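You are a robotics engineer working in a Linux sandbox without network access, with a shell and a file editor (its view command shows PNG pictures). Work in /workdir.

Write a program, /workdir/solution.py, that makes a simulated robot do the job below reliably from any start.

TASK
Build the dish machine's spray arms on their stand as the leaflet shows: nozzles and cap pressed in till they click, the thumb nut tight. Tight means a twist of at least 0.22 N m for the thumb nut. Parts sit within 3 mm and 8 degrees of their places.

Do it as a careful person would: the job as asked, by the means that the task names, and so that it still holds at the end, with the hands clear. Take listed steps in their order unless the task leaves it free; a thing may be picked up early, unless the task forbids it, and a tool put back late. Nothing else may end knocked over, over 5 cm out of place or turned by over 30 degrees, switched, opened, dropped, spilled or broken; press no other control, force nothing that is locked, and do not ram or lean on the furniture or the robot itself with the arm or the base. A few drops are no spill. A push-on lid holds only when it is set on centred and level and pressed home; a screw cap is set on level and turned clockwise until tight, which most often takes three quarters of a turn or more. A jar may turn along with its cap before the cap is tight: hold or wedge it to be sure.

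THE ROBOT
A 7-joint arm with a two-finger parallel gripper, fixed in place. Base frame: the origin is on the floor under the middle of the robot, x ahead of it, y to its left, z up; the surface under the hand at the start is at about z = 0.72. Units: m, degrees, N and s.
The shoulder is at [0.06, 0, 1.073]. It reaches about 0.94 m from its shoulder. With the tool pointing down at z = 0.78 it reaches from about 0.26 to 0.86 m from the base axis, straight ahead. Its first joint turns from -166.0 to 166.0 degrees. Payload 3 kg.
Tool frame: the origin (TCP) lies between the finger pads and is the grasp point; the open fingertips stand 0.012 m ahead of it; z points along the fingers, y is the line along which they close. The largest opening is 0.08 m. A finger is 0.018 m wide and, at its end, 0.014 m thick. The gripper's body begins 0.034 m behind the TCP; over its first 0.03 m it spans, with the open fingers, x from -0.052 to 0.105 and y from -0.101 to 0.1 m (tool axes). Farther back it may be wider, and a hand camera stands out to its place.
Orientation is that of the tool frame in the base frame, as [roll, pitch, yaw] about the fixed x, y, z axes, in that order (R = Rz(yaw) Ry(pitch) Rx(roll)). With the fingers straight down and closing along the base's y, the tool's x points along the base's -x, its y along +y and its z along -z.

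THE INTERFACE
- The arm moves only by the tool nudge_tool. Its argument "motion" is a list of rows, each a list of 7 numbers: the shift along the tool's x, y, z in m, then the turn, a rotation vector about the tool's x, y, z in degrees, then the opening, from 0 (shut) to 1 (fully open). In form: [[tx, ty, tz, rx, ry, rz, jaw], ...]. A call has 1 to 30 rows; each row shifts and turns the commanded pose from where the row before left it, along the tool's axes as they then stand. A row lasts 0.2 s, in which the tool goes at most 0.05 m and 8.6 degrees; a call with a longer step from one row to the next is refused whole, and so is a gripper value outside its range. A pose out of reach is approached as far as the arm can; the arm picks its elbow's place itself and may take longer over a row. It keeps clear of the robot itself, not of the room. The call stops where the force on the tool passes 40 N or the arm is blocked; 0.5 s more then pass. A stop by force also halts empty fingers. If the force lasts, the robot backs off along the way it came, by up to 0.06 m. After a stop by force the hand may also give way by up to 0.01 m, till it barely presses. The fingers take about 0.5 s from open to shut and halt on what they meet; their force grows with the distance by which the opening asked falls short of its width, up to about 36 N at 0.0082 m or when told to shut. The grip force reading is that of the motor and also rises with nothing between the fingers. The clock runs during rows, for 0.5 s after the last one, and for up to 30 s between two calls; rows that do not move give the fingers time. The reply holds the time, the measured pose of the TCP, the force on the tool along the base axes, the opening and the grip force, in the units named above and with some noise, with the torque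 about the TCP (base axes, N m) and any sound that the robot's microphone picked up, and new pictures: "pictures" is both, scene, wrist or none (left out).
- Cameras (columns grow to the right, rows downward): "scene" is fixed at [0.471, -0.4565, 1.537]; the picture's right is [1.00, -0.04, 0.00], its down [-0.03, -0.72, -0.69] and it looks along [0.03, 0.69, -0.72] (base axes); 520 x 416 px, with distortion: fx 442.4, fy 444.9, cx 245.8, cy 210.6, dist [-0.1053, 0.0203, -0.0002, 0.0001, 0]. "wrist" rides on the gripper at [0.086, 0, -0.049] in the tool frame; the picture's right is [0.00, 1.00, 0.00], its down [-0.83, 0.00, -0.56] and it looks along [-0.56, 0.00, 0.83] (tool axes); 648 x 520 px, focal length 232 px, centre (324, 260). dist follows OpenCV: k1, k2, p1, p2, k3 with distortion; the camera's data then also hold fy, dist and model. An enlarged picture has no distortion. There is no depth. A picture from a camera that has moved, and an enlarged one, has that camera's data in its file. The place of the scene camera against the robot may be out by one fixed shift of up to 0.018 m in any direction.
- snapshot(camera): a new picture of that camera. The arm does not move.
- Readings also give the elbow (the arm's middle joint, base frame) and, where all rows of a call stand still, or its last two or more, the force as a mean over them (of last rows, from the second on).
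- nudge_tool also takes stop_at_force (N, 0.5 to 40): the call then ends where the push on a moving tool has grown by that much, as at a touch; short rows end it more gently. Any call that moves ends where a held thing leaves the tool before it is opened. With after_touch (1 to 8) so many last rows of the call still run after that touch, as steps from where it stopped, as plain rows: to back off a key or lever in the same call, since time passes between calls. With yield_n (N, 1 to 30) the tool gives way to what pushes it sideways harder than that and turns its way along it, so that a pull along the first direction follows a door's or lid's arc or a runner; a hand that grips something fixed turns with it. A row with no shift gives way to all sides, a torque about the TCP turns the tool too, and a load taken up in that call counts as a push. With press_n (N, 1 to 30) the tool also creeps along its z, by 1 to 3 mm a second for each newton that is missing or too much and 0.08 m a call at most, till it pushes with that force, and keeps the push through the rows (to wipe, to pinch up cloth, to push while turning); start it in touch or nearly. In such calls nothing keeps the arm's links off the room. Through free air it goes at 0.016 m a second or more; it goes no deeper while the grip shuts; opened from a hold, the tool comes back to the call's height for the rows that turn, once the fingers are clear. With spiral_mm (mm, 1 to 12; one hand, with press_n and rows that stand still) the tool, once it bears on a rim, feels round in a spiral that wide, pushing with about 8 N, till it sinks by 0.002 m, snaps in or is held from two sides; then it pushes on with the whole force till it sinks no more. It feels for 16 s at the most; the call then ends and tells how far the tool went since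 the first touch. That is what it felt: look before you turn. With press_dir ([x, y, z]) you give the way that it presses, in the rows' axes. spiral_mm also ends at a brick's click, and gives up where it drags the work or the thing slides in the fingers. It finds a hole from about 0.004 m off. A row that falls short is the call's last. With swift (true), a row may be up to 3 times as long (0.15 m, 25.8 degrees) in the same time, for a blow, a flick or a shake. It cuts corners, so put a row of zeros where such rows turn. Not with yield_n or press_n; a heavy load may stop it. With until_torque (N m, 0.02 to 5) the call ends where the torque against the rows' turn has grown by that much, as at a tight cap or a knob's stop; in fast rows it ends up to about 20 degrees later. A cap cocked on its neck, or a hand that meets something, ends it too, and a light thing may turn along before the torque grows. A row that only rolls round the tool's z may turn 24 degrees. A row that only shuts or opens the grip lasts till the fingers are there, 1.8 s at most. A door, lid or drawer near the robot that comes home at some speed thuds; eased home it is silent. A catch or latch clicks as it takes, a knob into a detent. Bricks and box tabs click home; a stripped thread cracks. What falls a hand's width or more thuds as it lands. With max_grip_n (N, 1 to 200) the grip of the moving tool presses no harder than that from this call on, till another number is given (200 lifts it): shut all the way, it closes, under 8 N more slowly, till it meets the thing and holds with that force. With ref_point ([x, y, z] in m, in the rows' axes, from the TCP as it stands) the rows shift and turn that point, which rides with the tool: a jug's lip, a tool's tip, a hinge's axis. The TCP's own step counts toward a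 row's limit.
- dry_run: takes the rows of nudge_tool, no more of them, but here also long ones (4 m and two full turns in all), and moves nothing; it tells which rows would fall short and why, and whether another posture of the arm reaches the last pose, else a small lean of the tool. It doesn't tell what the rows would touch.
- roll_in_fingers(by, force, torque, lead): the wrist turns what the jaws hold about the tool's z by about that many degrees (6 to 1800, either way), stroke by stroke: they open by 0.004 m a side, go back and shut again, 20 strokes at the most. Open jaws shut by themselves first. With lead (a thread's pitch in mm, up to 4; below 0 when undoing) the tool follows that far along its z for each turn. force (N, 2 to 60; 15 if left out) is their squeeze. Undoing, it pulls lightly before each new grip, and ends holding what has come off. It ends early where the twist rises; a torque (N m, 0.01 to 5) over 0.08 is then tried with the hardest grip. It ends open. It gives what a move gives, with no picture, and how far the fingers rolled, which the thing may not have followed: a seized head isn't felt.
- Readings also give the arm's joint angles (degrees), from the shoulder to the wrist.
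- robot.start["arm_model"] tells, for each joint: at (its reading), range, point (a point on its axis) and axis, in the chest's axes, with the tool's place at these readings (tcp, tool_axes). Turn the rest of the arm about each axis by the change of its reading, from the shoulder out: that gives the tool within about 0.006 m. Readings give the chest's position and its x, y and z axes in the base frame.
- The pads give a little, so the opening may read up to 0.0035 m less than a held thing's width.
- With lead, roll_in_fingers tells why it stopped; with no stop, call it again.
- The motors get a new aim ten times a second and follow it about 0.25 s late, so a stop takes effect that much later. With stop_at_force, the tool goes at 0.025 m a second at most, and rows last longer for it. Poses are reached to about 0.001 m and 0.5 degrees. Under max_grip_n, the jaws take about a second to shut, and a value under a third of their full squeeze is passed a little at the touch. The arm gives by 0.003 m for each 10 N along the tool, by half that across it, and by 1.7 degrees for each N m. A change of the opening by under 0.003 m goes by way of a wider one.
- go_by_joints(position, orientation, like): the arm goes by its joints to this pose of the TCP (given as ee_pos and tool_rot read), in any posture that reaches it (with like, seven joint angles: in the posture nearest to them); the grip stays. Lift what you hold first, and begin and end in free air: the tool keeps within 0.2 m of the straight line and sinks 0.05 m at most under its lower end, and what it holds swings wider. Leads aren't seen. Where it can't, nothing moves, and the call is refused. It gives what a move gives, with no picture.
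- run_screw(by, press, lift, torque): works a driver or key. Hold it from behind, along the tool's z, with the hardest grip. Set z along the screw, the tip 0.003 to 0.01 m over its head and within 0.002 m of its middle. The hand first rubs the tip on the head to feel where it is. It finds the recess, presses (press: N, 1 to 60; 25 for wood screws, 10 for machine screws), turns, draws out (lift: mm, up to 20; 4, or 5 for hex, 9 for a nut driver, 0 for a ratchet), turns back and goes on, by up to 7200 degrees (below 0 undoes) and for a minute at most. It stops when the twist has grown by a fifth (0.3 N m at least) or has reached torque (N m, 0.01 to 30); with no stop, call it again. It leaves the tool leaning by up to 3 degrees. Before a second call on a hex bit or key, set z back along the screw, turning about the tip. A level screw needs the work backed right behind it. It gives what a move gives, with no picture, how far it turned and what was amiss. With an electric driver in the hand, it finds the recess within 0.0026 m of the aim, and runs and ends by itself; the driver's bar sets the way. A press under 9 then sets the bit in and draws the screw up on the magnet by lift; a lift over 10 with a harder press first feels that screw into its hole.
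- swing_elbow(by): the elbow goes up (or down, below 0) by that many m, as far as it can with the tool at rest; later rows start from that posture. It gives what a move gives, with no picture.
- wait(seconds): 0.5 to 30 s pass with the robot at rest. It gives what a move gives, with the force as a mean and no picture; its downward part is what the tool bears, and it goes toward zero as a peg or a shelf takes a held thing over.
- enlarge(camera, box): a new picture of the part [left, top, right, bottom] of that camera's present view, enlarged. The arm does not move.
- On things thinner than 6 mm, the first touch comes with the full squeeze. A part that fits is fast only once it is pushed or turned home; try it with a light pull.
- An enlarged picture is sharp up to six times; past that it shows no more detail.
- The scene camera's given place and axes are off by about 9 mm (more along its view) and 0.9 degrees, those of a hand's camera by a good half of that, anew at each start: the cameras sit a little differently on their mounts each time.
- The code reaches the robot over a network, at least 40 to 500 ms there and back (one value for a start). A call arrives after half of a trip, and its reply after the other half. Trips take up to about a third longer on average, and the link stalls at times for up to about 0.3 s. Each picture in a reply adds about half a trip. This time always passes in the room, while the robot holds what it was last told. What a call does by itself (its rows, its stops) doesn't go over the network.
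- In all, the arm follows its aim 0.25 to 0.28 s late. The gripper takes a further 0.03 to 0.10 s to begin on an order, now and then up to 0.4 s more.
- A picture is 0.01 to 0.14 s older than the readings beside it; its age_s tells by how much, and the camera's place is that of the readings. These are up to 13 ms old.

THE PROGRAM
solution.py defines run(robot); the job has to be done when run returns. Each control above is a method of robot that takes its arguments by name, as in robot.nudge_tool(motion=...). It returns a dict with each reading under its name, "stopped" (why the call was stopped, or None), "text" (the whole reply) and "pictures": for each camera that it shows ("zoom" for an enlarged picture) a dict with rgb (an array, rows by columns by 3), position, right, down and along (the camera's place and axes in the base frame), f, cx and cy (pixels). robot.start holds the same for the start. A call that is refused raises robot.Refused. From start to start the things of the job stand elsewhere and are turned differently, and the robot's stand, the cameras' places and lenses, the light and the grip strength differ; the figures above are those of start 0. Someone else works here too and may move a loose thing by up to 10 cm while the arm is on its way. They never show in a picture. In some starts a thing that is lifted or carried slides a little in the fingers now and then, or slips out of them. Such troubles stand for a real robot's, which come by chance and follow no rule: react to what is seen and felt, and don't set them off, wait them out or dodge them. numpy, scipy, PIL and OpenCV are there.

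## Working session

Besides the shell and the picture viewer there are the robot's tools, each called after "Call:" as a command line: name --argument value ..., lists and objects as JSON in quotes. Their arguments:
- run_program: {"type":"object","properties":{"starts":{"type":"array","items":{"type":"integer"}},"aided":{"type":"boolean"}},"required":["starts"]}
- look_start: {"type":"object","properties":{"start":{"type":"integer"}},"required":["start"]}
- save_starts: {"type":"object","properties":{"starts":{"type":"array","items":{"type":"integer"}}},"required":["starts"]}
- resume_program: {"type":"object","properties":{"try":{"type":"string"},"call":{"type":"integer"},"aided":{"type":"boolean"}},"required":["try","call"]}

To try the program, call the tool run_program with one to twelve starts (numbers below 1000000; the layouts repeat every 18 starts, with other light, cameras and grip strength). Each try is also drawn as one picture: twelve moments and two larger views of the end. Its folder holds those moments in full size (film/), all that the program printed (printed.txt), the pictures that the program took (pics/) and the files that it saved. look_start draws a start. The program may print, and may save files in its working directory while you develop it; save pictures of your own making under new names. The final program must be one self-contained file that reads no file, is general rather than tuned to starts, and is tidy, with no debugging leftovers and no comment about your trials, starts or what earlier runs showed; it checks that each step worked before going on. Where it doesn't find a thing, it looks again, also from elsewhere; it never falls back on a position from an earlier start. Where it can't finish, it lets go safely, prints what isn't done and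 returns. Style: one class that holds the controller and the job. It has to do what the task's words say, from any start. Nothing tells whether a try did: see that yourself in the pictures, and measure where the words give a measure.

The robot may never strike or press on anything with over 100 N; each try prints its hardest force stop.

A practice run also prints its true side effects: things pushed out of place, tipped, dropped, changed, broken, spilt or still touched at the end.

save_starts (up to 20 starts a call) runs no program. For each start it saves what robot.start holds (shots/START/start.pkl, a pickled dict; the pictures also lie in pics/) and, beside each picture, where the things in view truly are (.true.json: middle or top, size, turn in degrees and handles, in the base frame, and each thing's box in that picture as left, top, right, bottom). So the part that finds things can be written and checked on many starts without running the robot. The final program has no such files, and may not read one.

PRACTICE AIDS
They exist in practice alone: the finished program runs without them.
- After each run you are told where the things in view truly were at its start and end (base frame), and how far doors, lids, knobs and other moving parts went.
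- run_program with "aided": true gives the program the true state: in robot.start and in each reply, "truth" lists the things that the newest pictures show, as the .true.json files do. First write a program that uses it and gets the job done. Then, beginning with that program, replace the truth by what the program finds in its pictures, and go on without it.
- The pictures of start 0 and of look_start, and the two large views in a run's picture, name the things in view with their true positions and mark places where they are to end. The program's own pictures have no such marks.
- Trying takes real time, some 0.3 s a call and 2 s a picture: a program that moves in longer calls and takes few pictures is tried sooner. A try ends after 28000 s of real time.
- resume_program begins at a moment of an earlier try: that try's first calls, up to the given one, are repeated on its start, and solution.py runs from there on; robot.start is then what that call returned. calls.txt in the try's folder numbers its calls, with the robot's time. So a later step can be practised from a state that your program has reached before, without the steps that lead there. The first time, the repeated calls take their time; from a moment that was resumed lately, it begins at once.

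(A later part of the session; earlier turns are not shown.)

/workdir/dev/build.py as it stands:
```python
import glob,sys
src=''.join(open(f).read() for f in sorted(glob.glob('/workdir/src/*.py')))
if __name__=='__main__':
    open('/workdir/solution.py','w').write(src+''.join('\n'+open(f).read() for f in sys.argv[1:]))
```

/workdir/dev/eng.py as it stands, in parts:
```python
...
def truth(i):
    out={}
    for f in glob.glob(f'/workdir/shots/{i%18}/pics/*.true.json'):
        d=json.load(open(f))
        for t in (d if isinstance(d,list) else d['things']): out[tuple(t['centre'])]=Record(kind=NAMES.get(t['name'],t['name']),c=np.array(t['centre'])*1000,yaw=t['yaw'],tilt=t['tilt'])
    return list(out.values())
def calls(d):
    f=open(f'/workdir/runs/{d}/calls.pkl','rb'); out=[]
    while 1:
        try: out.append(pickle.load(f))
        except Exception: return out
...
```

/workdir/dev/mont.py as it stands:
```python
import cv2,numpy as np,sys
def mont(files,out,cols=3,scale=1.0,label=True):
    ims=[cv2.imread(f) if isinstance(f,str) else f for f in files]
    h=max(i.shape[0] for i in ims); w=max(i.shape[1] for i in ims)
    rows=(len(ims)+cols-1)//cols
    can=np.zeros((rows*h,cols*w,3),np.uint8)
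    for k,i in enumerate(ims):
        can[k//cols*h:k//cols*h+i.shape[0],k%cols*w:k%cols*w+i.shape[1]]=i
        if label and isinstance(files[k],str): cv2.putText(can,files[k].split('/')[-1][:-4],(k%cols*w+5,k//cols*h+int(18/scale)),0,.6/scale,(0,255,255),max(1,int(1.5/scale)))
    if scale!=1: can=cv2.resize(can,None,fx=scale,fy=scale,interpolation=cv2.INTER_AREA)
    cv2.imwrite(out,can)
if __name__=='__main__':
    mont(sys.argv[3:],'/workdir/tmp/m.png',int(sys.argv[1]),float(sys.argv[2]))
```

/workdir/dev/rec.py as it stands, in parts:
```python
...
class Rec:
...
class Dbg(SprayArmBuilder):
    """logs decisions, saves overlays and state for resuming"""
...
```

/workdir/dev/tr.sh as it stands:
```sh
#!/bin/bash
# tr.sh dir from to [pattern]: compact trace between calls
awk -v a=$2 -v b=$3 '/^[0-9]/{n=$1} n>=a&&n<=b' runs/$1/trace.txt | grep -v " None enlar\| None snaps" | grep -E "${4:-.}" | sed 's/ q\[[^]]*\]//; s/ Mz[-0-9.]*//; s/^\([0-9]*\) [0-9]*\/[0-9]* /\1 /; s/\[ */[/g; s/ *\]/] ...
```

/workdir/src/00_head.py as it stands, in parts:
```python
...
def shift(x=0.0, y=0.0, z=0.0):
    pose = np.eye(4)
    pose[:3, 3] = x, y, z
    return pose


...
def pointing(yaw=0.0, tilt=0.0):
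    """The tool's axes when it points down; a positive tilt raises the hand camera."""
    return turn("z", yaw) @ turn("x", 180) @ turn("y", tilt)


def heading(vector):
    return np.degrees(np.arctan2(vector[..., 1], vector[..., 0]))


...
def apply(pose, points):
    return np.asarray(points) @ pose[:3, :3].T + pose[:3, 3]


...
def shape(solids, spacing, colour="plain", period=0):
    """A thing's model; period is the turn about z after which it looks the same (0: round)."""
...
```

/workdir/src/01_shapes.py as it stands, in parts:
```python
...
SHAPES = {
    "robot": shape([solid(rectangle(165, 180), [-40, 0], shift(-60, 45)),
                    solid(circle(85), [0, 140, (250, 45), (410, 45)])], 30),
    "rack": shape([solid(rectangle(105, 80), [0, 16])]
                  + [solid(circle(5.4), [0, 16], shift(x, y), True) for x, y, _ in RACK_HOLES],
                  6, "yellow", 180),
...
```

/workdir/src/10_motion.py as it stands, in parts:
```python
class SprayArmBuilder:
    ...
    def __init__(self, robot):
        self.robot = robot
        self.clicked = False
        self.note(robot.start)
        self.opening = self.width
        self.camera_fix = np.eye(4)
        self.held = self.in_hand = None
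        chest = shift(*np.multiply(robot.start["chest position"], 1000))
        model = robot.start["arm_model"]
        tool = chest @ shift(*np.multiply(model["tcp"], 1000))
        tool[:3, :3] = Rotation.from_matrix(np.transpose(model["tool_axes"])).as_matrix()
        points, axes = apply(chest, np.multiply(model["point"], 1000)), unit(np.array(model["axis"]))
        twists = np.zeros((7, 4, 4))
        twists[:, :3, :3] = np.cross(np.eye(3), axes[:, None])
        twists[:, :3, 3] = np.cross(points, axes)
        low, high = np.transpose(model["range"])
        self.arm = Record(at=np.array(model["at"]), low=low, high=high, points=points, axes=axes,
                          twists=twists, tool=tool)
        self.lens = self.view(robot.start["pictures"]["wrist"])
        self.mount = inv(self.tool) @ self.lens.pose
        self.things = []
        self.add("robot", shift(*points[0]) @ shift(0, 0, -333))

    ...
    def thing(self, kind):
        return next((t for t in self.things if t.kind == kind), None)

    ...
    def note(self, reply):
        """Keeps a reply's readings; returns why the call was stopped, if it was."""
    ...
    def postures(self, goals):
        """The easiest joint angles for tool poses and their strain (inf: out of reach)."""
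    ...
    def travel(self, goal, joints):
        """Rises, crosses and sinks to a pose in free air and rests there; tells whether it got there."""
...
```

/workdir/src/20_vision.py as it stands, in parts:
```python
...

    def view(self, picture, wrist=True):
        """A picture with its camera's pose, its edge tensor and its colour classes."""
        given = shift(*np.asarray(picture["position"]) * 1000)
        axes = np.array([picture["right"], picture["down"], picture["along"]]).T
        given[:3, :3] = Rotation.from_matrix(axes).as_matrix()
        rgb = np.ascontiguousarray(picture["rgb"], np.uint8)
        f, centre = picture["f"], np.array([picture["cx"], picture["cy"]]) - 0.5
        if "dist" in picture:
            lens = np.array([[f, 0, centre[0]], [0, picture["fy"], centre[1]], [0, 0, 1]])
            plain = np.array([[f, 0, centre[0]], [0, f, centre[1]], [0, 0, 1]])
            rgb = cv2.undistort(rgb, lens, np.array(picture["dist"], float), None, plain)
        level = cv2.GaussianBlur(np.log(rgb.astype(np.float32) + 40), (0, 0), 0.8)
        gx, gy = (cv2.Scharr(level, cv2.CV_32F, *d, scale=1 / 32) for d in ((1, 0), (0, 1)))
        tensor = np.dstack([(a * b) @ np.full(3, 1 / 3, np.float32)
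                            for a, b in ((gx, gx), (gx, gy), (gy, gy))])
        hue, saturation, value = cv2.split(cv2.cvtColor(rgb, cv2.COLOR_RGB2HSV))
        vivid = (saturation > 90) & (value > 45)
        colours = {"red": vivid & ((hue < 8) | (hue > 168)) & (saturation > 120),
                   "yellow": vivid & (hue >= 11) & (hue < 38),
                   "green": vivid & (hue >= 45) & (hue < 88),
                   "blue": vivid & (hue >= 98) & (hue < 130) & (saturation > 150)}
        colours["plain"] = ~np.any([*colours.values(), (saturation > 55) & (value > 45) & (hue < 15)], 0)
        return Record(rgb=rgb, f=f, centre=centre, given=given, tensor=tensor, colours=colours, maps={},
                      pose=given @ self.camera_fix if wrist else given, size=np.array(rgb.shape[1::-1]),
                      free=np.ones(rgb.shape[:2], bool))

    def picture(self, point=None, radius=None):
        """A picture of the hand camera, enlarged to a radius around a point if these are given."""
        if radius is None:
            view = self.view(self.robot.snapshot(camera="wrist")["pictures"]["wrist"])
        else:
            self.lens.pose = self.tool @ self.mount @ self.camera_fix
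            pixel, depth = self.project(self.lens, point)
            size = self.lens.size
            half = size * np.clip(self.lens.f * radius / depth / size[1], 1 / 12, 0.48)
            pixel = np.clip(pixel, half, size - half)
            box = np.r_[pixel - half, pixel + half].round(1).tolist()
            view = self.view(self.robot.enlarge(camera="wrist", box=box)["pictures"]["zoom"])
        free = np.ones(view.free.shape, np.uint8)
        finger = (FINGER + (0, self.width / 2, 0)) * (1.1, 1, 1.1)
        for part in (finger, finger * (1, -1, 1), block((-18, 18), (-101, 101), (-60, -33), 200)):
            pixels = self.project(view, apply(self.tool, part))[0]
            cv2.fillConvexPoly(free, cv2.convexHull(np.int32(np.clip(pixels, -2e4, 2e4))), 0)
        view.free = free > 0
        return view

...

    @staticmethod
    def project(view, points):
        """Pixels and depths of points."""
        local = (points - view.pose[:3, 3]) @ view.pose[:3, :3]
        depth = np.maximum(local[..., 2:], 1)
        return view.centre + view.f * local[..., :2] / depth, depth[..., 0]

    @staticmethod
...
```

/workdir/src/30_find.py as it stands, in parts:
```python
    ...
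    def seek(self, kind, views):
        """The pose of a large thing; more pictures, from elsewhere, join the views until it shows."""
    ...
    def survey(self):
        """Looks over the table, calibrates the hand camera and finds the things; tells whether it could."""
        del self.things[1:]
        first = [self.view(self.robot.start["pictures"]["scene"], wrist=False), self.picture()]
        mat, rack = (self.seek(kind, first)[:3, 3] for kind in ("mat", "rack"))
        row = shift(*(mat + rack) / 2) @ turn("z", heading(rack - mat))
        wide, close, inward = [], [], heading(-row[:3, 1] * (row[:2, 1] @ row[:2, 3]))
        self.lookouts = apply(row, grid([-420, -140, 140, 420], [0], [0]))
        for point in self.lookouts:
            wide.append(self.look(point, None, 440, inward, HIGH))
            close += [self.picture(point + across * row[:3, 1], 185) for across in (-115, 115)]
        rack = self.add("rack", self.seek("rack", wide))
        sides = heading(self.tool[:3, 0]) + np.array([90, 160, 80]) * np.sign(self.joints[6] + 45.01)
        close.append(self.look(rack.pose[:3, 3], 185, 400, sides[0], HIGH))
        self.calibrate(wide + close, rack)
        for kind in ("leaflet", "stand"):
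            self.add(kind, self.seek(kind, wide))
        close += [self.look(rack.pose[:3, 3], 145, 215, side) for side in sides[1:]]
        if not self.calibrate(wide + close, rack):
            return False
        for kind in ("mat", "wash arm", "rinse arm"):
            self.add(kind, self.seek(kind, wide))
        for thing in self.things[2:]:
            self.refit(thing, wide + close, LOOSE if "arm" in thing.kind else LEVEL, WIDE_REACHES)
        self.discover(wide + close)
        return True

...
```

```bash
cd /workdir && dev/tr.sh 015_start35 32 56; ls runs/015_start35 runs/015_start34 | head -80
```

```text
32 59.5 travel<fetch p[367.9 473.7 783.8] r[179.9 0.1 50.2] F[0.1 -0. -0.3] w79.9
 # refit examine thrust ring 0.70 at [367.5 474.1 725.] d [0.3 0.4 -0.] [-0. 0. 1.6] tilt 0
 # plan thrust ring 0.2s cost 0.2 grip 0.0 risk 0.0 open 14 tilt 0 lift 71.5 [367.5 474.1 733.5]
34 61.1 fetch p[366.9 473.1 761.7] r[180. -0.4 45.1] F[0.3 0.2 -0.2] w58.0
35 63.4 lower<fetch p[367.6 474.7 733.] r[-179.8 0.1 45.2] F[-0.3 0.1 0.6] w58.0
36 64.9 fetch p[367.6 474.8 733.] r[-179.8 0.1 45.2] F[-0.1 0. -0.1] w43.2
37 66.1 fetch p[367.5 475.4 758.8] r[-179.8 0.1 45.1] F[1. 0.1 -0.3] w43.2
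38 68.6 go_by travel<line_up p[600.9 66.5 893.7] r[-179.7 -0.1 20.5] F[0. -0.6 -1.1] w43.2
39 69.8 travel<line_up p[601.1 66.9 893.7] r[-180. 0.3 20.5] F[-0.1 -0.1 -0.3] w43.2
 # held thrust ring 0.60 d [-1. -0.4 0.] [0.2 0.8 -0.1]
 # refit line_up stand 0.67 at [601.9 67.3 787.4] d [1.4 0.5 -0.] [-0. -0. -0.1] tilt 0
41 71.4 go_by travel<line_up p[603.1 67.1 893.6] r[179.8 0.9 5.7] F[-0.5 0.3 -0.4] w43.2
42 72.7 travel<line_up p[603.1 67. 893.5] r[179.8 1. 5.1] F[0. 0.4 -0.4] w43.2
 # held thrust ring 0.58 d [0.2 0.3 0.] [-0.1 0.1 0.]
 # refit line_up stand 0.72 at [602. 67.1 787.4] d [0.1 -0.3 -0.] [0. -0. -0.1] tilt 0
 # aim [603.5 67. 747.9] lift 72.0
44 73.9 insert<put p[604.9 68.5 867.9] r[-179.5 1.1 5.1] F[-0.4 1. 0.9] w43.2
45 74.8 insert<put p[602.6 66. 866.2] r[-179.7 0.8 5.1] F[-0.6 0.6 -0.5] w43.2
46 77.6 lower<insert p[603.2 66.6 832.3] r[-180. 1. 5.4] F[-0.4 0.3 0.3] w43.2 STOPPED:stopped in row 11: the force on the tool changed by as much as was ask
47 78.7 lower<insert p[604. 66.6 831.2] r[-180. 0.9 5.4] F[-0.4 -0.5 0.9] w43.2 STOPPED:stopped in row 2: the force on the tool changed by as much as was aske
48 79.8 lower<insert p[603.9 66.5 830.7] r[-180. 0.9 5.4] F[0.2 0.2 0.4] w43.2 STOPPED:stopped in row 2: the force on the tool changed by as much as was aske
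49 81.3 insert<put p[603.5 66.4 876.4] r[-180. 1. 5.5] F[-1.2 0.3 -0.2] w43.2
 # insert thrust ring FAILED False [-0. -0.6 128.5] [-1.2 0.3 -0.2]
50 82.2 travel<line_up p[604.5 67. 902.5] r[-180. 1. 5.5] F[0.3 0.1 -0.1] w43.2
51 83.3 go_by travel<line_up p[603. 67.1 894.] r[-180. 1. -9.3] F[0.5 -0.4 0.1] w43.2
52 84.6 travel<line_up p[603.9 66.8 893.8] r[180. 1. -9.8] F[0.1 -0.4 -0.1] w43.2
 # held thrust ring 0.24 d [0. 0. 0.] [0. 0. -0.]
 # refit line_up stand 0.67 at [601.9 66.7 787.4] d [-0.1 -0.3 -0.] [-0. -0. 0.] tilt 0
54 86.1 go_by travel<line_up p[603.2 65.7 893.7] r[-179.9 1. -24.6] F[-0.1 0.3 -0.1] w43.2
55 87.3 travel<line_up p[603.2 65.6 893.6] r[-180. 1. -24.5] F[0.1 -0.1 -0.2] w43.2
 # held thrust ring 0.23 d [0. 0. 0.] [0. 0. -0.]
 # refit line_up stand 0.56 at [601.8 66.5 787.4] d [-0.1 -0.3 0.] [0. -0. 0.] tilt 0
runs/015_start34:
calls.pkl
calls.txt
film
film.png
o033_examine_thrustring.jpg
o040_line_up_stand.jpg
o047_seated_thrustring.jpg
o051_examine_hub.jpg
o058_line_up_stand.jpg
o067_line_up_stand.jpg
o075_seated_hub.jpg
o079_seated_hub.jpg
o082_examine_washarm.jpg
o090_line_up_stand.jpg
o092_line_up_stand.jpg
o094_line_up_stand.jpg
o100_seated_washarm.jpg
o104_examine_washnozzle.jpg
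o111_line_up_washarm.jpg
o117_seated_washnozzle.jpg
o121_examine_washnozzle.jpg
o128_line_up_washarm.jpg
o134_seated_washnozzle.jpg
pics
printed.txt
solution.py
state00.pkl
state01.pkl
state02.pkl
state03.pkl
state04.pkl
trace.txt

runs/015_start35:
calls.pkl
calls.txt
film
film.png
o033_examine_thrustring.jpg
o040_line_up_stand.jpg
o043_line_up_stand.jpg
o053_line_up_stand.jpg
o056_line_up_stand.jpg
o059_line_up_stand.jpg
o062_line_up_stand.jpg
o065_line_up_stand.jpg
o068_line_up_stand.jpg
o071_line_up_stand.jpg
o074_line_up_stand.jpg
o077_line_up_stand.jpg
o080_line_up_stand.jpg
o083_line_up_stand.jpg
o086_line_up_stand.jpg
o088_line_up_stand.jpg
o090_line_up_stand.jpg
o092_line_up_stand.jpg
o094_line_up_stand.jpg
o096_line_up_stand.jpg
o098_line_up_stand.jpg
o100_line_up_stand.jpg
o102_line_up_stand.jpg
o104_line_up_stand.jpg
o106_line_up_stand.jpg
o108_line_up_stand.jpg
o110_line_up_stand.jpg
o112_line_up_stand.jpg
o114_line_up_stand.jpg
o116_line_up_stand.jpg
o118_line_up_stand.jpg
o120_line_up_stand.jpg
o122_line_up_stand.jpg
o124_line_up_stand.jpg
o126_line_up_stand.jpg
o128_line_up_stand.jpg
o130_line_up_stand.jpg
o132_line_up_stand.jpg
o134_line_up_stand.jpg
o136_line_up_stand.jpg
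o138_line_up_stand.jpg
```

```bash
cd /workdir && dev/tr.sh 015_start34 30 130
```

```text
 # add mat 1.00 [140. 620. 724.] tilt 0
 # add wash arm 1.00 [284.7 312.1 730.1] tilt 6
 # add rinse arm 1.00 [82.1 679.1 735.5] tilt 2
 # refit survey leaflet 0.75 at [603.3 598.1 854.] d [-1.3 -1. 0.] [0. 0. 0.] tilt 0
 # refit survey stand 0.57 at [404.3 446. 787.3] d [0.1 0.1 -0.] [0. 0. -0.] tilt 0
 # refit survey mat 0.54 at [140.2 620.4 724.] d [0.2 0.4 -0.] [-0. 0. 0.1] tilt 0
 # refit survey wash arm 0.73 at [284.7 312.1 729.9] d [-0. -0. -0.1] [-0.1 0.1 0.] tilt 6
 # refit survey rinse arm 0.73 at [82.4 679.3 735.] d [0.3 0.2 -0.4] [-1.4 -1.5 0.] tilt 0
 # add rinse nozzle 0.80 [471.1 58.7 732.] tilt 0
 # add rinse nozzle 0.77 [614.1 -41.1 732.] tilt 0
 # add spacer 0.75 [231.3 665.8 740.] tilt 0
 # add corner nozzle 0.73 [682.6 93.2 732.] tilt 0
 # add rinse nozzle 0.73 [419.5 276.1 732.] tilt 0
 # add corner nozzle 0.69 [694.9 247.5 732.] tilt 0
 # add thrust ring 0.68 [105.6 599.2 733.] tilt 0
 # add wash nozzle 0.68 [382.9 141.2 732.] tilt 0
 # add wash nozzle 0.67 [448.4 235.4 732.] tilt 0
 # add cap 0.66 [181.9 833.1 728.5] tilt 0
 # add wash nozzle 0.65 [327.5 193.5 732.] tilt 0
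 # add thumb nut 0.64 [439.1 555.2 728.] tilt 0
 # add rinse nozzle 0.64 [648.6 254.4 732.] tilt 0
 # add wash nozzle 0.63 [670.8 31.4 732.] tilt 0
 # add hub 0.60 [64.3 468.8 759.5] tilt 16
 # add wash nozzle 0.59 [600.4 348.6 732.] tilt 0
 # add wash nozzle 0.56 [513.6 9.6 732.] tilt 0
 # add collar 0.45 [-14.4 526.6 725.] tilt 0
 # STEP 0 thrust ring call 30
 # plan thrust ring 0.2s cost 1.2 grip 0.0 risk 0.0 open 14 tilt 0 lift 71.5 [105.6 599.2 741.5]
31 61.5 go_by travel<fetch p[105.6 599.5 901.4] r[179.8 0. 76.1] F[-0.4 -0.3 -1.1] w79.9
32 63.1 travel<fetch p[103.5 599.6 792.9] r[179.9 0. 76.] F[0.1 0.8 -0.4] w79.9
 # refit examine thrust ring 0.67 at [105.2 599.6 733.] d [0.1 0.6 -0.] [-0. 0. -0.7] tilt 0
 # plan thrust ring 0.2s cost 0.2 grip 0.0 risk 0.0 open 14 tilt 0 lift 71.5 [105.2 599.6 741.5]
34 64.5 fetch p[106.2 599.6 769.7] r[-179.7 0.1 76.5] F[-0.1 0.4 0.] w58.1
35 66.7 lower<fetch p[106.4 598.9 740.4] r[179.9 0. 76.1] F[-0.4 -0.2 0.2] w58.1
36 68.2 fetch p[106.4 598.9 740.5] r[179.9 0. 76.1] F[0. 0.2 0.] w43.1
37 69.4 fetch p[106.2 598.9 765.3] r[179.9 0. 76.1] F[-0.1 0.1 0.] w43.1
38 71.2 go_by travel<line_up p[403.7 445.4 918.6] r[179.9 0.2 16.3] F[0.7 0.8 -0.7] w43.1
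39 72.4 travel<line_up p[404. 446.3 892.8] r[180. 0. 16.9] F[-0.3 0.4 -1.] w43.1
 # held thrust ring 0.60 d [0. 0.8 0.] [-0.8 1.6 -0.1]
 # refit line_up stand 0.44 at [404.8 446.4 787.3] d [0.5 0.4 -0.] [-0. 0. 0.] tilt 0
 # aim [404.3 447.1 747.3] lift 72.5
41 73.5 insert<put p[405.7 447.4 866.6] r[-179.3 1.6 16.4] F[-0.2 -0.1 0.] w43.1
42 74.3 insert<put p[403.4 446.9 866.2] r[-179.3 1.6 16.4] F[0. -0.2 -0.1] w43.1
43 77.0 lower<insert p[404.2 446.5 832.3] r[-179.3 1.6 16.4] F[-0.6 -0.2 0.2] w43.1 STOPPED:stopped in row 11: the force on the tool changed by as much as was ask
44 78.4 lower<insert p[403.6 446.8 820.1] r[-179.4 1.7 16.4] F[-3. -1. 0.8] w43.1
 # insert thrust ring OK False [-0.7 -0.3 72.8] [-3. -1. 0.8]
45 79.8 let_go<put p[403.7 446.8 820.1] r[-179.4 1.7 16.4] F[-0.9 -0.5 0.2] w52.1
46 81.1 let_go<put p[403.2 447.1 849.7] r[-179.4 1.7 16.4] F[-0.2 0.2 -0.3] w52.1
 # refit seated thrust ring 0.69 at [404.6 446. 739.6] d [-0.1 -0.3 -0.2] [0.5 -0.5 -0.4] tilt 1
 # STEP 1 hub call 47
 # plan hub 0.1s cost 1.9 grip 0.0 risk 0.0 open 14 tilt 16 lift 9.0 [58.1 462.7 789.8]
48 82.4 travel<fetch p[403.8 446. 899.6] r[-179.4 1.6 16.4] F[-0.4 -0.6 -0.2] w52.1
49 85.1 go_by travel<fetch p[49.1 462.9 838.8] r[168.9 -11.6 89.4] F[-1.5 -0.7 -0.4] w52.1
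50 87.1 travel<fetch p[47.9 463.5 838.7] r[168.9 -11.6 89.4] F[-0. -0. -0.] w52.1
 # refit examine hub 0.62 at [64.3 469.4 759.5] d [0. -0. -0.] [-0.1 -0. 0.1] tilt 16
 # plan hub 0.1s cost 1.1 grip 0.0 risk 0.0 open 14 tilt 16 lift 9.0 [58.1 463.4 789.8]
52 88.7 fetch p[52.7 463.1 817.3] r[168.8 -11.2 89.4] F[-0.2 0.3 -0.2] w38.0
53 90.9 lower<fetch p[58.2 464.4 790.9] r[168.3 -11.3 89.5] F[-1.1 0.7 -1.] w38.0
54 91.9 fetch p[58.2 464.2 790.9] r[168.3 -11.2 89.5] F[-0.1 0.3 -0.3] w23.2
55 93.1 fetch p[58.6 463.4 815.2] r[168.3 -11.2 89.6] F[0.1 0.6 -0.3] w23.2
56 95.5 go_by travel<line_up p[405.2 447.6 972.8] r[179.8 0.1 46.7] F[0.3 0.5 -0.6] w23.2
57 96.7 travel<line_up p[405.4 447.8 948.3] r[179.4 0.3 46.8] F[0.1 0.1 -0.7] w23.2
 # held hub 0.77 d [0.3 -0. 0.1] [0.7 -0.5 -0.4]
 # refit line_up stand 0.71 at [405.5 447.5 787.3] d [0.7 1.2 -0.] [0. -0. -0.1] tilt 0
 # aim [405.2 448.4 811.8] lift 8.1
59 97.8 insert<put p[405.3 448.4 920.1] r[179.1 -0.7 46.] F[0.3 -0.6 -0.4] w23.2
60 100.4 lower<insert p[404.7 448.4 887.9] r[178.7 -0.3 46.] F[-0.3 0.4 -0.4] w23.2 STOPPED:stopped in row 10: the force on the tool changed by as much as was ask
61 101.5 lower<insert p[404.2 448.2 886.9] r[178.7 -0.1 46.] F[-1.4 -2.6 0.1] w23.2 STOPPED:stopped in row 3: the force on the tool changed by as much as was aske
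62 102.6 lower<insert p[405. 448.3 887.4] r[178.8 -0.2 46.] F[-1.6 -1.4 1.9] w23.2 STOPPED:stopped in row 3: the force on the tool changed by as much as was aske
63 103.8 insert<put p[405. 447.9 929.7] r[178.7 -0.4 46.] F[-0.5 -0.2 -0.6] w23.2
 # insert hub FAILED False [-0.2 -0.5 117.9] [-0.5 -0.2 -0.6]
64 104.6 travel<line_up p[404.8 448.1 954.8] r[178.7 -0.3 46.] F[0. 0.9 -0.5] w23.2
65 105.5 go_by travel<line_up p[405. 448.4 948.4] r[178.7 -0.4 46.] F[0.3 0.5 -0.2] w23.2
66 106.7 travel<line_up p[405.3 448.6 947.7] r[179.1 -0.3 46.3] F[-0.1 -0.1 -0.5] w23.2
 # held hub 0.77 d [0.2 0. 0.] [0.1 -0.2 0.1]
 # refit line_up stand 0.69 at [405.4 447.6 787.3] d [-0. 0. -0.] [0. -0. -0.] tilt 0
 # aim [404.9 448.3 811.8] lift 8.1
68 107.8 insert<put p[404.9 448.2 920.2] r[179.1 -0.4 46.3] F[0. -0.5 -0.6] w23.2
69 110.5 lower<insert p[404.5 448.4 887.6] r[178.8 -0.3 46.3] F[-1.6 -2.4 2.6] w23.2 STOPPED:stopped in row 11: the force on the tool changed by as much as was ask
70 111.7 lower<insert p[404.1 447.9 886.] r[178.7 -0.2 46.3] F[-0.3 -0.4 -0.5] w23.2 STOPPED:stopped in row 3: the force on the tool changed by as much as was aske
71 114.6 lower<insert p[404. 447.5 847.2] r[178.9 -0.1 46.2] F[-3.5 -3.4 1.4] w23.2 STOPPED:stopped in row 12: the force on the tool changed by as much as was ask
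72 124.7 insert<put p[403.4 446.8 816.9] r[179. -1.5 46.2] F[-3.8 -3.8 4.7] w23.2 STOPPED:stopped in row 5: it sank and bears again, or is held from two sides;
 # insert hub OK False [-1.5 -1.5 5.1] [-3.8 -3.8 4.7]
73 126.0 let_go<put p[402.4 446.5 817.7] r[179.1 -1.5 46.2] F[0.7 1. -0.3] w32.2
74 127.4 let_go<put p[402.8 446. 848.3] r[179.1 -1.5 46.2] F[-0.1 0.1 0.3] w32.2
 # refit seated hub 0.51 at [405.2 447.4 781.8] d [-0.2 -0.1 2.5] [-0.5 0.4 0.5] tilt 1
76 128.7 travel<look p[403.1 446.7 897.4] r[179.1 -1.5 46.2] F[0.5 0.9 -0.6] w32.2
77 130.1 go_by travel<look p[410.5 466. 918.4] r[179.9 14.8 75.] F[-0.2 0.1 -0.4] w32.2
78 131.3 travel<look p[409.7 466.2 917.6] r[-179.9 15.4 75.] F[-0.1 0.1 0.1] w32.2
 # refit seated hub 0.58 at [405. 447.6 781.] d [-0.5 0. 1.6] [-0.4 0. -0.3] tilt 0
 # STEP 2 wash arm call 79
 # plan wash arm 0.4s cost 12.9 grip 10.6 risk 0.0 open 14 tilt 12 lift 1.1 [254. 341.3 739.3]
80 136.4 go_by travel<fetch p[250.5 338. 814.7] r[-174.1 -10. -46.1] F[-0.1 -0.5 -0.7] w32.2
81 137.6 travel<fetch p[250.4 337.2 787.9] r[-173.8 -9.6 -45.7] F[-0.3 0.2 -0.3] w44.3
 # refit examine wash arm 0.79 at [284.2 312.2 730.] d [-0.5 0.1 0.1] [-1.7 1.6 -0.1] tilt 4
 # plan wash arm 0.1s cost 7.8 grip 6.6 risk 0.0 open 14 tilt 11 lift 3.1 [253.9 341.8 737.4]
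83 138.9 fetch p[252.4 340.7 765.7] r[-176.5 -10.2 -45.8] F[0.5 0.7 0.2] w44.3
84 141.1 lower<fetch p[253.6 342.4 737.4] r[-176.5 -10.2 -45.8] F[-0.3 -0.8 -0.1] w44.3
85 142.6 fetch p[253.4 342.1 737.8] r[-176.6 -9.9 -45.7] F[0.3 0.2 0.7] w30.3
86 143.8 fetch p[253.2 341.4 761.8] r[-176.5 -9.7 -45.8] F[0.2 -0.9 -3.7] w30.1
87 145.1 travel<line_up p[252.7 341.4 841.4] r[-176.6 -9.7 -45.8] F[0.4 -0.2 -4.6] w29.7
88 146.8 go_by travel<line_up p[374.1 477.5 898.4] r[179.6 -10. -43.4] F[-0.9 0.3 -3.9] w30.0
89 148.0 travel<line_up p[374.4 477. 899.7] r[180. -9.8 -43.5] F[0. 0.1 -3.7] w30.0
 # held wash arm 0.63 d [0.5 -0. 0.1] [-0.1 -1.1 0.2]
 # refit line_up stand 0.29 at [405.4 447.6 787.3] d [0. 0. 0.] [0. 0. 0.] tilt 0
91 149.4 travel<line_up p[374.1 477.1 896.7] r[179.8 -11.1 -43.5] F[-0.1 -0.1 -3.9] w30.0
 # held wash arm 0.75 d [-0.1 -0.1 -0.] [-0.2 -0.5 -0.1]
 # refit line_up stand 0.29 at [405.4 447.6 787.3] d [0. 0. 0.] [0. 0. 0.] tilt 0
93 150.8 travel<line_up p[373.4 477.9 897.6] r[-179.8 -11.1 -43.6] F[-0.2 0.1 -3.9] w30.0
 # held wash arm 0.71 d [-0.1 0.2 -0.] [0.2 0.2 0.]
 # refit line_up stand 0.31 at [405.4 446.9 787.3] d [-0. -0.7 0.] [-0. -0. -0.1] tilt 0
 # aim [374. 476.8 771.6] lift 2.8
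95 152.0 insert<put p[374.5 476.2 869.9] r[-180. -11.7 -43.1] F[-0.4 0.9 -3.5] w30.0
96 152.8 insert<put p[373.7 476.8 870.8] r[-180. -11.4 -43.6] F[-0.1 0.2 -4.] w30.0
97 158.4 lower<insert p[373.5 476.2 775.5] r[179.9 -11.1 -43.4] F[-2. -2.6 -1.] w30.0
 # insert wash arm OK False [-0.5 -0.6 3.9] [-2. -2.6 -1.]
98 159.8 let_go<put p[373.5 476.2 775.1] r[-180. -11.3 -43.4] F[-0.1 -0.1 -0.2] w38.3
99 161.0 let_go<put p[373.7 475.7 804.4] r[179.9 -11.3 -43.5] F[0.8 0. -0.3] w38.3
 # refit seated wash arm 0.69 at [404.9 446.6 765.] d [-0.5 -0.3 0.2] [0.4 -0.6 0.] tilt 1
 # STEP 3 wash nozzle call 100
 # plan wash nozzle 2.3s cost 0.5 grip 0.0 risk 0.0 open 14 tilt 0 lift 0 [448.4 235.4 742.5]
101 164.9 travel<fetch p[373.4 475.9 954.1] r[179.8 -11.2 -43.4] F[-0.9 -0.1 0.7] w38.3
102 166.6 go_by travel<fetch p[448.3 235.1 792.2] r[-179.9 0.1 -62.] F[0. 0.4 -1.2] w38.3
103 167.8 travel<fetch p[448.1 236.1 793.1] r[-180. 0.1 -62.4] F[0. 0.4 -0.1] w38.3
 # refit examine wash nozzle 0.75 at [448.1 235.6 732.] d [-0.2 0.2 0.] [-0. -0. -0.6] tilt 0
 # plan wash nozzle 0.4s cost 0.2 grip 0.0 risk 0.0 open 14 tilt 0 lift 0 [448.1 235.6 742.5]
105 169.6 fetch p[448.8 235.3 770.2] r[179.8 -0.4 -61.4] F[-0.8 0.1 -0.4] w32.8
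106 171.6 lower<fetch p[446.9 235.6 742.2] r[-180. 0.1 -61.4] F[0.3 0.8 0.9] w32.8
107 172.5 fetch p[446.9 235.6 742.3] r[-180. 0.1 -61.4] F[0.5 -0.1 -0.2] w17.3
108 173.7 fetch p[447.9 235. 766.9] r[179.9 0.1 -61.4] F[0.9 -0.3 0.2] w17.3
109 178.2 go_by travel<line_up p[443.7 410.9 892.2] r[179.9 0. 166.7] F[0. 0.8 0.2] w17.3
110 179.6 travel<line_up p[443.5 410.3 812.1] r[179.9 0. 166.8] F[0.2 -0.1 -0.4] w17.3
 # held wash nozzle 0.78 d [-1.7 -0.4 -0.] [0. 0.1 0.1]
 # refit line_up wash arm 0.86 at [404.8 446.3 764.8] d [-0.6 -0.5 -0.] [0. -0. 0.1] tilt 0
 # aim [441.5 411.2 788.1] lift 0.0
112 180.5 insert<put p[441.1 411.4 801.5] r[-179.7 0.2 166.8] F[0.4 -0.5 0.] w17.3
113 181.3 insert<put p[442. 411.3 799.1] r[179.7 0.5 166.8] F[0.3 -1. 0.2] w17.3
114 183.8 insert<put p[442.2 411.5 787.8] r[179.7 0.5 166.8] F[-2.7 -2.9 10.1] w17.3 HEARD:snap
 # insert wash nozzle OK True [0.7 0.3 -0.3] [-2.7 -2.9 10.1]
115 185.5 let_go<put p[441.6 411. 787.2] r[179.9 0.4 166.8] F[-1.5 -1.7 6.8] w26.8
116 186.9 let_go<put p[441.4 410.6 815.1] r[179.7 0.4 166.8] F[0.8 0.4 -0.4] w26.6
 # refit seated wash nozzle 0.85 at [442.6 410.8 778.2] d [0.1 0.2 0.4] [0.1 0.4 -0.4] tilt 0
 # STEP 4 wash nozzle call 117
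 # plan wash nozzle 2.2s cost 0.5 grip 0.0 risk 0.0 open 14 tilt 0 lift 0 [600.4 348.6 742.5]
118 190.4 travel<fetch p[441.3 410.4 864.8] r[179.7 0.5 166.8] F[0.8 0.7 -0.1] w32.5
119 191.7 go_by travel<fetch p[601.1 348.6 792.5] r[-179.7 -0.1 145.4] F[0. -0.3 0.6] w32.5
120 192.9 travel<fetch p[600. 348.5 792.7] r[179.5 0.1 145.6] F[-0.1 0.1 -0.] w32.5
 # refit examine wash nozzle 0.76 at [600.4 348.4 732.] d [0.1 -0.1 0.] [0. -0. 0.5] tilt 0
 # plan wash nozzle 0.4s cost 0.2 grip 0.0 risk 0.0 open 14 tilt 0 lift 0 [600.4 348.4 742.5]
122 194.7 fetch p[600. 348.7 770.8] r[-179.9 0.1 149.8] F[-0.7 -0.4 0.8] w32.5
123 196.9 lower<fetch p[600.6 348.8 742.1] r[-179.9 0.1 149.8] F[0.9 0.1 -0.9] w32.5
124 197.9 fetch p[600.5 348.7 742.] r[-179.9 0.1 150.3] F[0.1 -0.1 0.3] w17.4
125 199.1 fetch p[600.1 348.6 767.2] r[-179.9 0.1 150.3] F[0.8 0.2 0.1] w17.4
126 202.7 go_by travel<line_up p[366.7 482.5 922.2] r[-179.9 0.1 -73.4] F[0.5 -0.6 -0.4] w17.4
127 204.3 travel<line_up p[366.9 482. 810.7] r[-179.9 0.1 -72.9] F[0.1 -0.1 -0.5] w17.4
 # held wash nozzle 0.77 d [1.4 -0.5 -0.] [0.3 0.5 -0.1]
 # refit line_up wash arm 0.89 at [404.7 446.7 764.8] d [-0.1 0.3 0.] [0. -0. 0.1] tilt 0
 # aim [366.1 483.4 787.9] lift 0.0
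129 205.2 insert<put p[366.4 482.8 800.9] r[179.7 0.7 -73.] F[-0.2 -0.3 -0.9] w17.4
130 206.0 insert<put p[366.2 483.7 799.1] r[179.7 0.7 -73.5] F[0. 0.5 -0.3] w17.4
```

```bash
cd /workdir && ls runs | tr '\n' ' '; cat dev/eng.py; python3 - <<'E'
import json,glob
f=sorted(glob.glob('shots/0/pics/*.true.json'))
d=json.load(open(f[0])); print(type(d), len(d))
x=d if isinstance(d,list) else d[list(d)[0]]
for t in (x[:40]): print(str(t)[:230])
E
```

```text
002_start11 003_start11 004_start14 005_start8 006_start8 007_start8 008_start8 009_start8 010_start8 011_start8 012_start8 013_start0 013_start12 013_start14 013_start15 013_start6 013_start9 014_start19 014_start20 014_start21 014_start22 014_start23 014_start25 014_start26 014_start28 015_start29 015_start31 015_start34 015_start35 import sys,pickle,time,json,glob,os; sys.path.insert(0,'/workdir/dev')
from build import src
open('/workdir/tmp/sol_%d.py'%(os.getpid()%8),'w').write(src)
exec(compile(src,'/workdir/tmp/sol_%d.py'%(os.getpid()%8),'exec'))
from mont import mont
np.set_printoptions(precision=2,suppress=True,linewidth=200)
def draw(v,model,pose,view,crop=True,size=430,im=None):
    pts,px,n,d=v.edges(model,pose,view)
    im=view.rgb[...,::-1].copy(); lo=np.zeros(2,int); hi=view.size
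    if crop: lo=np.clip(px.min(0)-12,0,view.size-20).astype(int); hi=np.clip(px.max(0)+12,20,view.size).astype(int)
    s=size/max(hi-lo); im=cv2.resize(im[lo[1]:hi[1],lo[0]:hi[0]],None,fx=s,fy=s,interpolation=cv2.INTER_CUBIC)
    for p in (px-lo+.5)*s-.5: cv2.circle(im,tuple(np.rint(np.clip(p,-1e4,1e4)*8).astype(int)),7,(255,0,255),-1,cv2.LINE_AA,3)
    return im
def shot(i): return pickle.load(open(f'/workdir/shots/{i}/start.pkl','rb'))
NAMES={'spindle stand':'stand','square hub':'hub','long wash arm':'wash arm','square spacer':'spacer','short rinse arm':'rinse arm','bronze collar':'collar','spindle cap':'cap'}
def truth(i):
    out={}
    for f in glob.glob(f'/workdir/shots/{i%18}/pics/*.true.json'):
        d=json.load(open(f))
        for t in (d if isinstance(d,list) else d['things']): out[tuple(t['centre'])]=Record(kind=NAMES.get(t['name'],t['name']),c=np.array(t['centre'])*1000,yaw=t['yaw'],tilt=t['tilt'])
    return list(out.values())
def calls(d):
    f=open(f'/workdir/runs/{d}/calls.pkl','rb'); out=[]
    while 1:
        try: out.append(pickle.load(f))
        except Exception: return out
def loadviews(d,fix=None):
    C=calls(d); cur=[None]
    rb=Record(start=C[0][2],snapshot=lambda **k:{'pictures':{'wrist':cur[0]}}); b=SprayArmBuilder(rb); V=[]
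    if fix is not None: b.camera_fix=fix
    for i,(n,k,r) in enumerate(C[1:],1):
        if isinstance(r,str): continue
        if 'ee_pos' in r: b.note(r)
        for c,p in r['pictures'].items():
            if k.get('camera')=='wrist': cur[0]=p; V.append(b.picture()); V[-1].call=i; V[-1].tool=b.tool; V[-1].truth=r.get('truth'); V[-1].width=b.width
    return b,V,C
<class 'dict'> 2Traceback (most recent call last):
  File "<stdin>", line 5, in <module>
TypeError: 'float' object is not subscriptable
```

```bash
cd /workdir && python3 dev/mont.py 3 0.8 runs/015_start34/o040*.jpg runs/015_start34/o058*.jpg runs/015_start34/o090*.jpg runs/015_start35/o040*.jpg runs/015_start35/o053*.jpg runs/015_start34/o111*.jpg
```

```text
(no output)
```

View /workdir/tmp/m.png

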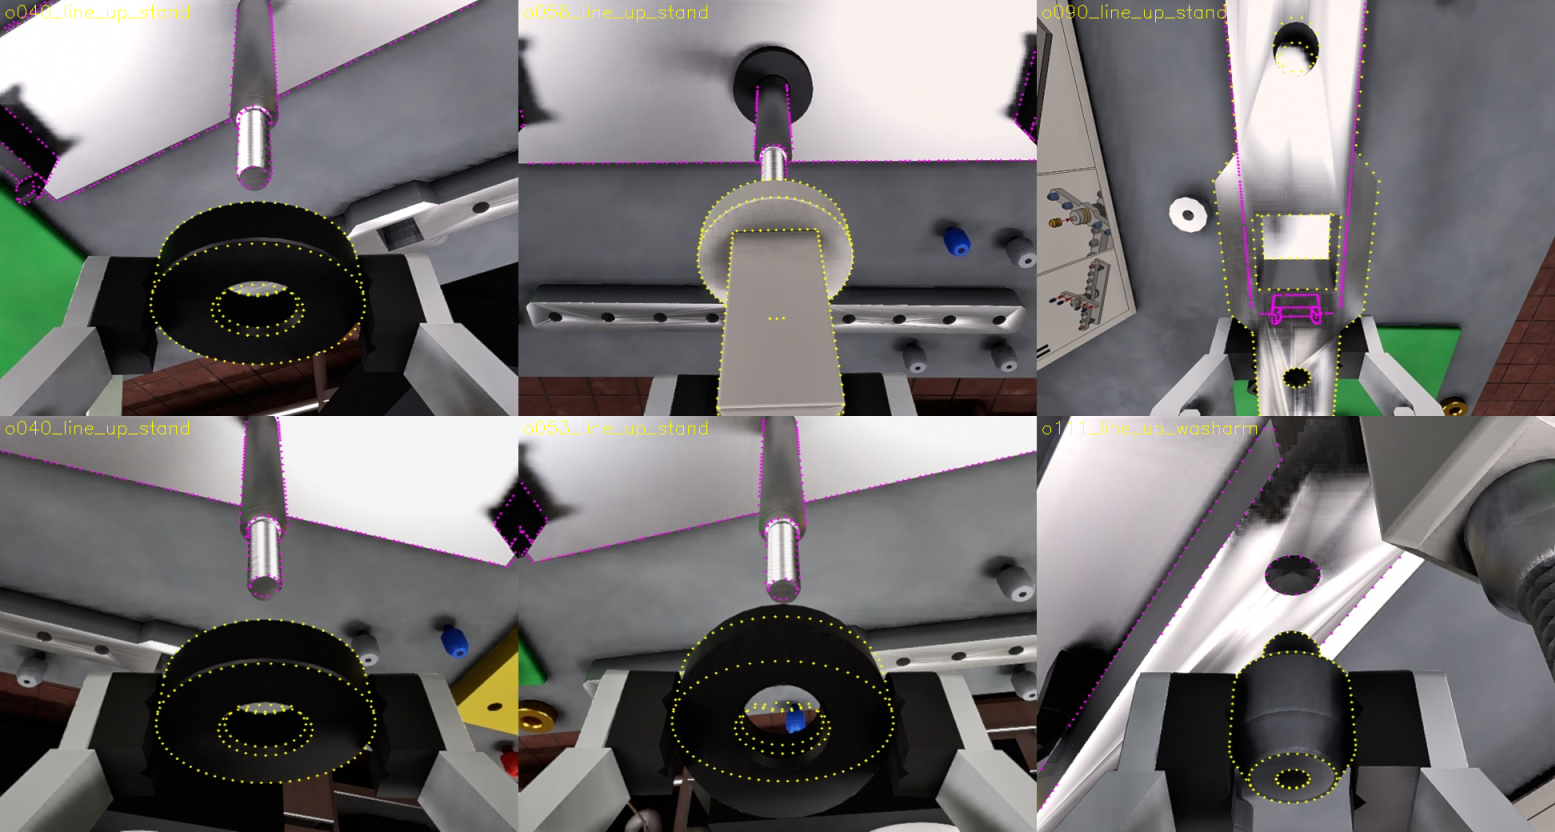

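```bash
cd /workdir && cat > dev/t11.py <<'E'
exec(open('/workdir/dev/eng.py').read())
for d in ('015_start29','015_start31','015_start34','015_start35'):
    st=pickle.load(open(f'runs/{d}/state00.pkl','rb')) if os.path.exists(f'runs/{d}/state00.pkl') else None
    if not st: continue
    C=calls(d); A=[];B=[];rot=[];idx=[]
    for i,(n,k,r) in enumerate(C):
        if isinstance(r,str): continue
        if 'ee_pos' in r: p=np.array(r['ee_pos'])*1000; R=Rotation.from_euler('xyz',r['tool_rot'],degrees=True).as_matrix()
        for c,pic in r['pictures'].items():
            if c!='scene':
                A.append(np.c_[R,np.eye(3)]); B.append(np.array(pic['position'])*1000-p); idx.append(i)
                rot.append(Rotation.from_matrix(R.T@np.array([pic['right'],pic['down'],pic['along']]).T).as_rotvec(degrees=True))
    x=np.linalg.lstsq(np.concatenate(A),np.concatenate(B),rcond=None)[0]
    res=np.array([b-a@x for a,b in zip(A,B)])
    print(d,'mount,delta',x,'res rms',res.std(0),'max',abs(res).max(0),'rot sd',np.std(rot,0))
    T=[t for t in truth(int(d[9:])) if t.kind=='stand'][0]
    S=[t for t in st['things'] if t[0]=='stand'][0]
    print('  true stand',T.c,T.yaw,'survey',S[1][:3,3],heading(S[1][:3,0]))
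    os.system(f"grep 'line_up stand' runs/{d}/trace.txt | cut -c20-62 | head -6")
E
python3 dev/t11.py
```

```text
stand 0.68 at [530.8 333.9 787.2] d [-0.6 -
stand 0.70 at [531.  333.8 787.2] d [ 0.1 -
stand 0.51 at [531.5 334.4 787.2] d [0.5 0.
stand 0.51 at [532.7 335.5 787.2] d [1.2 1.
stand 0.22 at [532.7 335.5 787.2] d [0. 0. 
stand 0.19 at [532.7 335.5 787.2] d [0. 0. 
stand 0.44 at [404.8 446.4 787.3] d [ 0.5  
stand 0.71 at [405.5 447.5 787.3] d [ 0.7  
stand 0.69 at [405.4 447.6 787.3] d [-0.  0
stand 0.29 at [405.4 447.6 787.3] d [0. 0. 
stand 0.29 at [405.4 447.6 787.3] d [0. 0. 
stand 0.31 at [405.4 446.9 787.3] d [-0.  -
stand 0.67 at [601.9  67.3 787.4] d [ 1.4  
stand 0.72 at [602.   67.1 787.4] d [ 0.1 -
stand 0.67 at [601.9  66.7 787.4] d [-0.1 -
stand 0.56 at [601.8  66.5 787.4] d [-0.1 -
stand 0.44 at [601.9  66.2 787.4] d [ 0.1 -
stand 0.40 at [600.8  66.5 787.4] d [-1.1  
015_start29 mount,delta [ 85.91   0.1  -48.81  -0.51   0.65   0.42] res rms [0.13 0.14 0.18] max [0.35 0.4  0.42] rot sd [0.06 0.07 0.03]
  true stand [533. 334. 785.] -44.0 survey [531.51 334.74 719.75] -44.49891553905786
015_start34 mount,delta [ 85.88   0.01 -48.74   0.49  -0.54   0.42] res rms [0.17 0.16 0.16] max [0.43 0.27 0.4 ] rot sd [0.07 0.08 0.03]
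  true stand [403. 447. 785.] -43.0 survey [404.24 446.04 719.82] 136.68202826119168
015_start35 mount,delta [ 86.01   0.02 -46.38  -0.27   0.49   2.72] res rms [0.13 0.16 0.15] max [0.33 0.43 0.38] rot sd [0.04 0.04 0.03]
  true stand [601.  67. 785.] -84.0 survey [600.43  66.83 719.89] -84.46932687853466
```

```bash
cd /workdir && python3 - <<'E'
import re
p='src/20_vision.py'; s=open(p).read()
s=s.replace('''    def view(self, picture, wrist=True):
        """A picture with its camera's pose, its edge tensor and its colour classes."""
        given = shift(*np.asarray(picture["position"]) * 1000)
        axes = np.array([picture["right"], picture["down"], picture["along"]]).T
        given[:3, :3] = Rotation.from_matrix(axes).as_matrix()
''','''    @staticmethod
    def view(picture):
        """A picture with its camera's pose, its edge tensor and its colour classes."""
        given = shift(*np.asarray(picture["position"]) * 1000)
        axes = np.array([picture["right"], picture["down"], picture["along"]]).T
        given[:3, :3] = Rotation.from_matrix(axes).as_matrix()
''')
s=s.replace('''                      pose=given @ self.camera_fix if wrist else given, size=np.array(rgb.shape[1::-1]),
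                      free=np.ones(rgb.shape[:2], bool))''','''                      pose=given, size=np.array(rgb.shape[1::-1]), free=np.ones(rgb.shape[:2], bool))''')
s=s.replace('''        free = np.ones(view.free.shape, np.uint8)
        finger =''','''        view.given[:3, 3] = (self.tool @ self.mount)[:3, 3]
        view.pose = view.given @ self.camera_fix
        free = np.ones(view.free.shape, np.uint8)
        finger =''')
open(p,'w').write(s)
p='src/30_find.py'; s=open(p).read()
s=s.replace('''["scene"], wrist=False)''','''["scene"])''')
open(p,'w').write(s)
p='src/10_motion.py'; s=open(p).read()
s=s.replace("self.opening = self.width\n","self.opening = min(self.width, 80)\n")
open(p,'w').write(s)
E
cat >> dev/rec.py <<'E'

def resumed(robot, d, k):
    """a builder in the state saved before step k of try d"""
    start = pickle.load(open('/workdir/runs/%s/calls.pkl' % d, 'rb'))[2]
    r = Rec(robot); r.start = start; r._f.seek(0); pickle.dump(('start', {}, start), r._f); r._f.truncate()
    b = Dbg(r); st = pickle.load(open('/workdir/runs/%s/state%02d.pkl' % (d, k), 'rb')); r._n = st['call']
    b.camera_fix, b.lookouts, b.opening = st['fix'], st['lookouts'], st['opening']; b.last_seen = b.lookouts.mean(0)
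    b.things = [Record(kind=kind, model=SHAPES[kind], pose=pose, score=1, fitted=f) for kind, pose, f in st['things']]
    b.note(r.wait(seconds=0.5)); return b
E
cat > dev/x4.py <<'E'
def run(robot):
    import traceback
    robot=Rec(robot); b=Dbg(robot)
    try:
        b.survey(); b.last_seen=b.lookouts.mean(0)
        pickle.dump(dict(fix=b.camera_fix, lookouts=b.lookouts, things=[(t.kind, t.pose, t.fitted) for t in b.things], call=robot._n, opening=b.opening), open('state00.pkl', 'wb'))
        S=b.thing('stand').pose
        h=heading(S[:3,3])
        for yaw in h+np.array([-20,40,100,160,220,280]):
            g=shift(*S[:2,3],893)@pointing(yaw)
            q,_=b.postures(g[None]); b.travel(g,q[0])
            b.picture(apply(S,[0,0,115]),25); b.picture(apply(S,[0,0,60]),120)
    except Exception: print(traceback.format_exc(),file=robot._l,flush=True)
    print(' '*3000)
E
python3 dev/build.py dev/rec.py dev/x4.py && grep -o '"name": "spindle stand"[^}]*}' shots/0/pics/*scene.true.json | head -1
```

```text
"name": "spindle stand", "centre": [0.471, 0.339, 0.785], "size": [0.34, 0.1, 0.131], "yaw": -45.0, "tilt": 0, "foot_top_z": [0.72, 0.851], "box": [178, 158, 300, 248]}
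```

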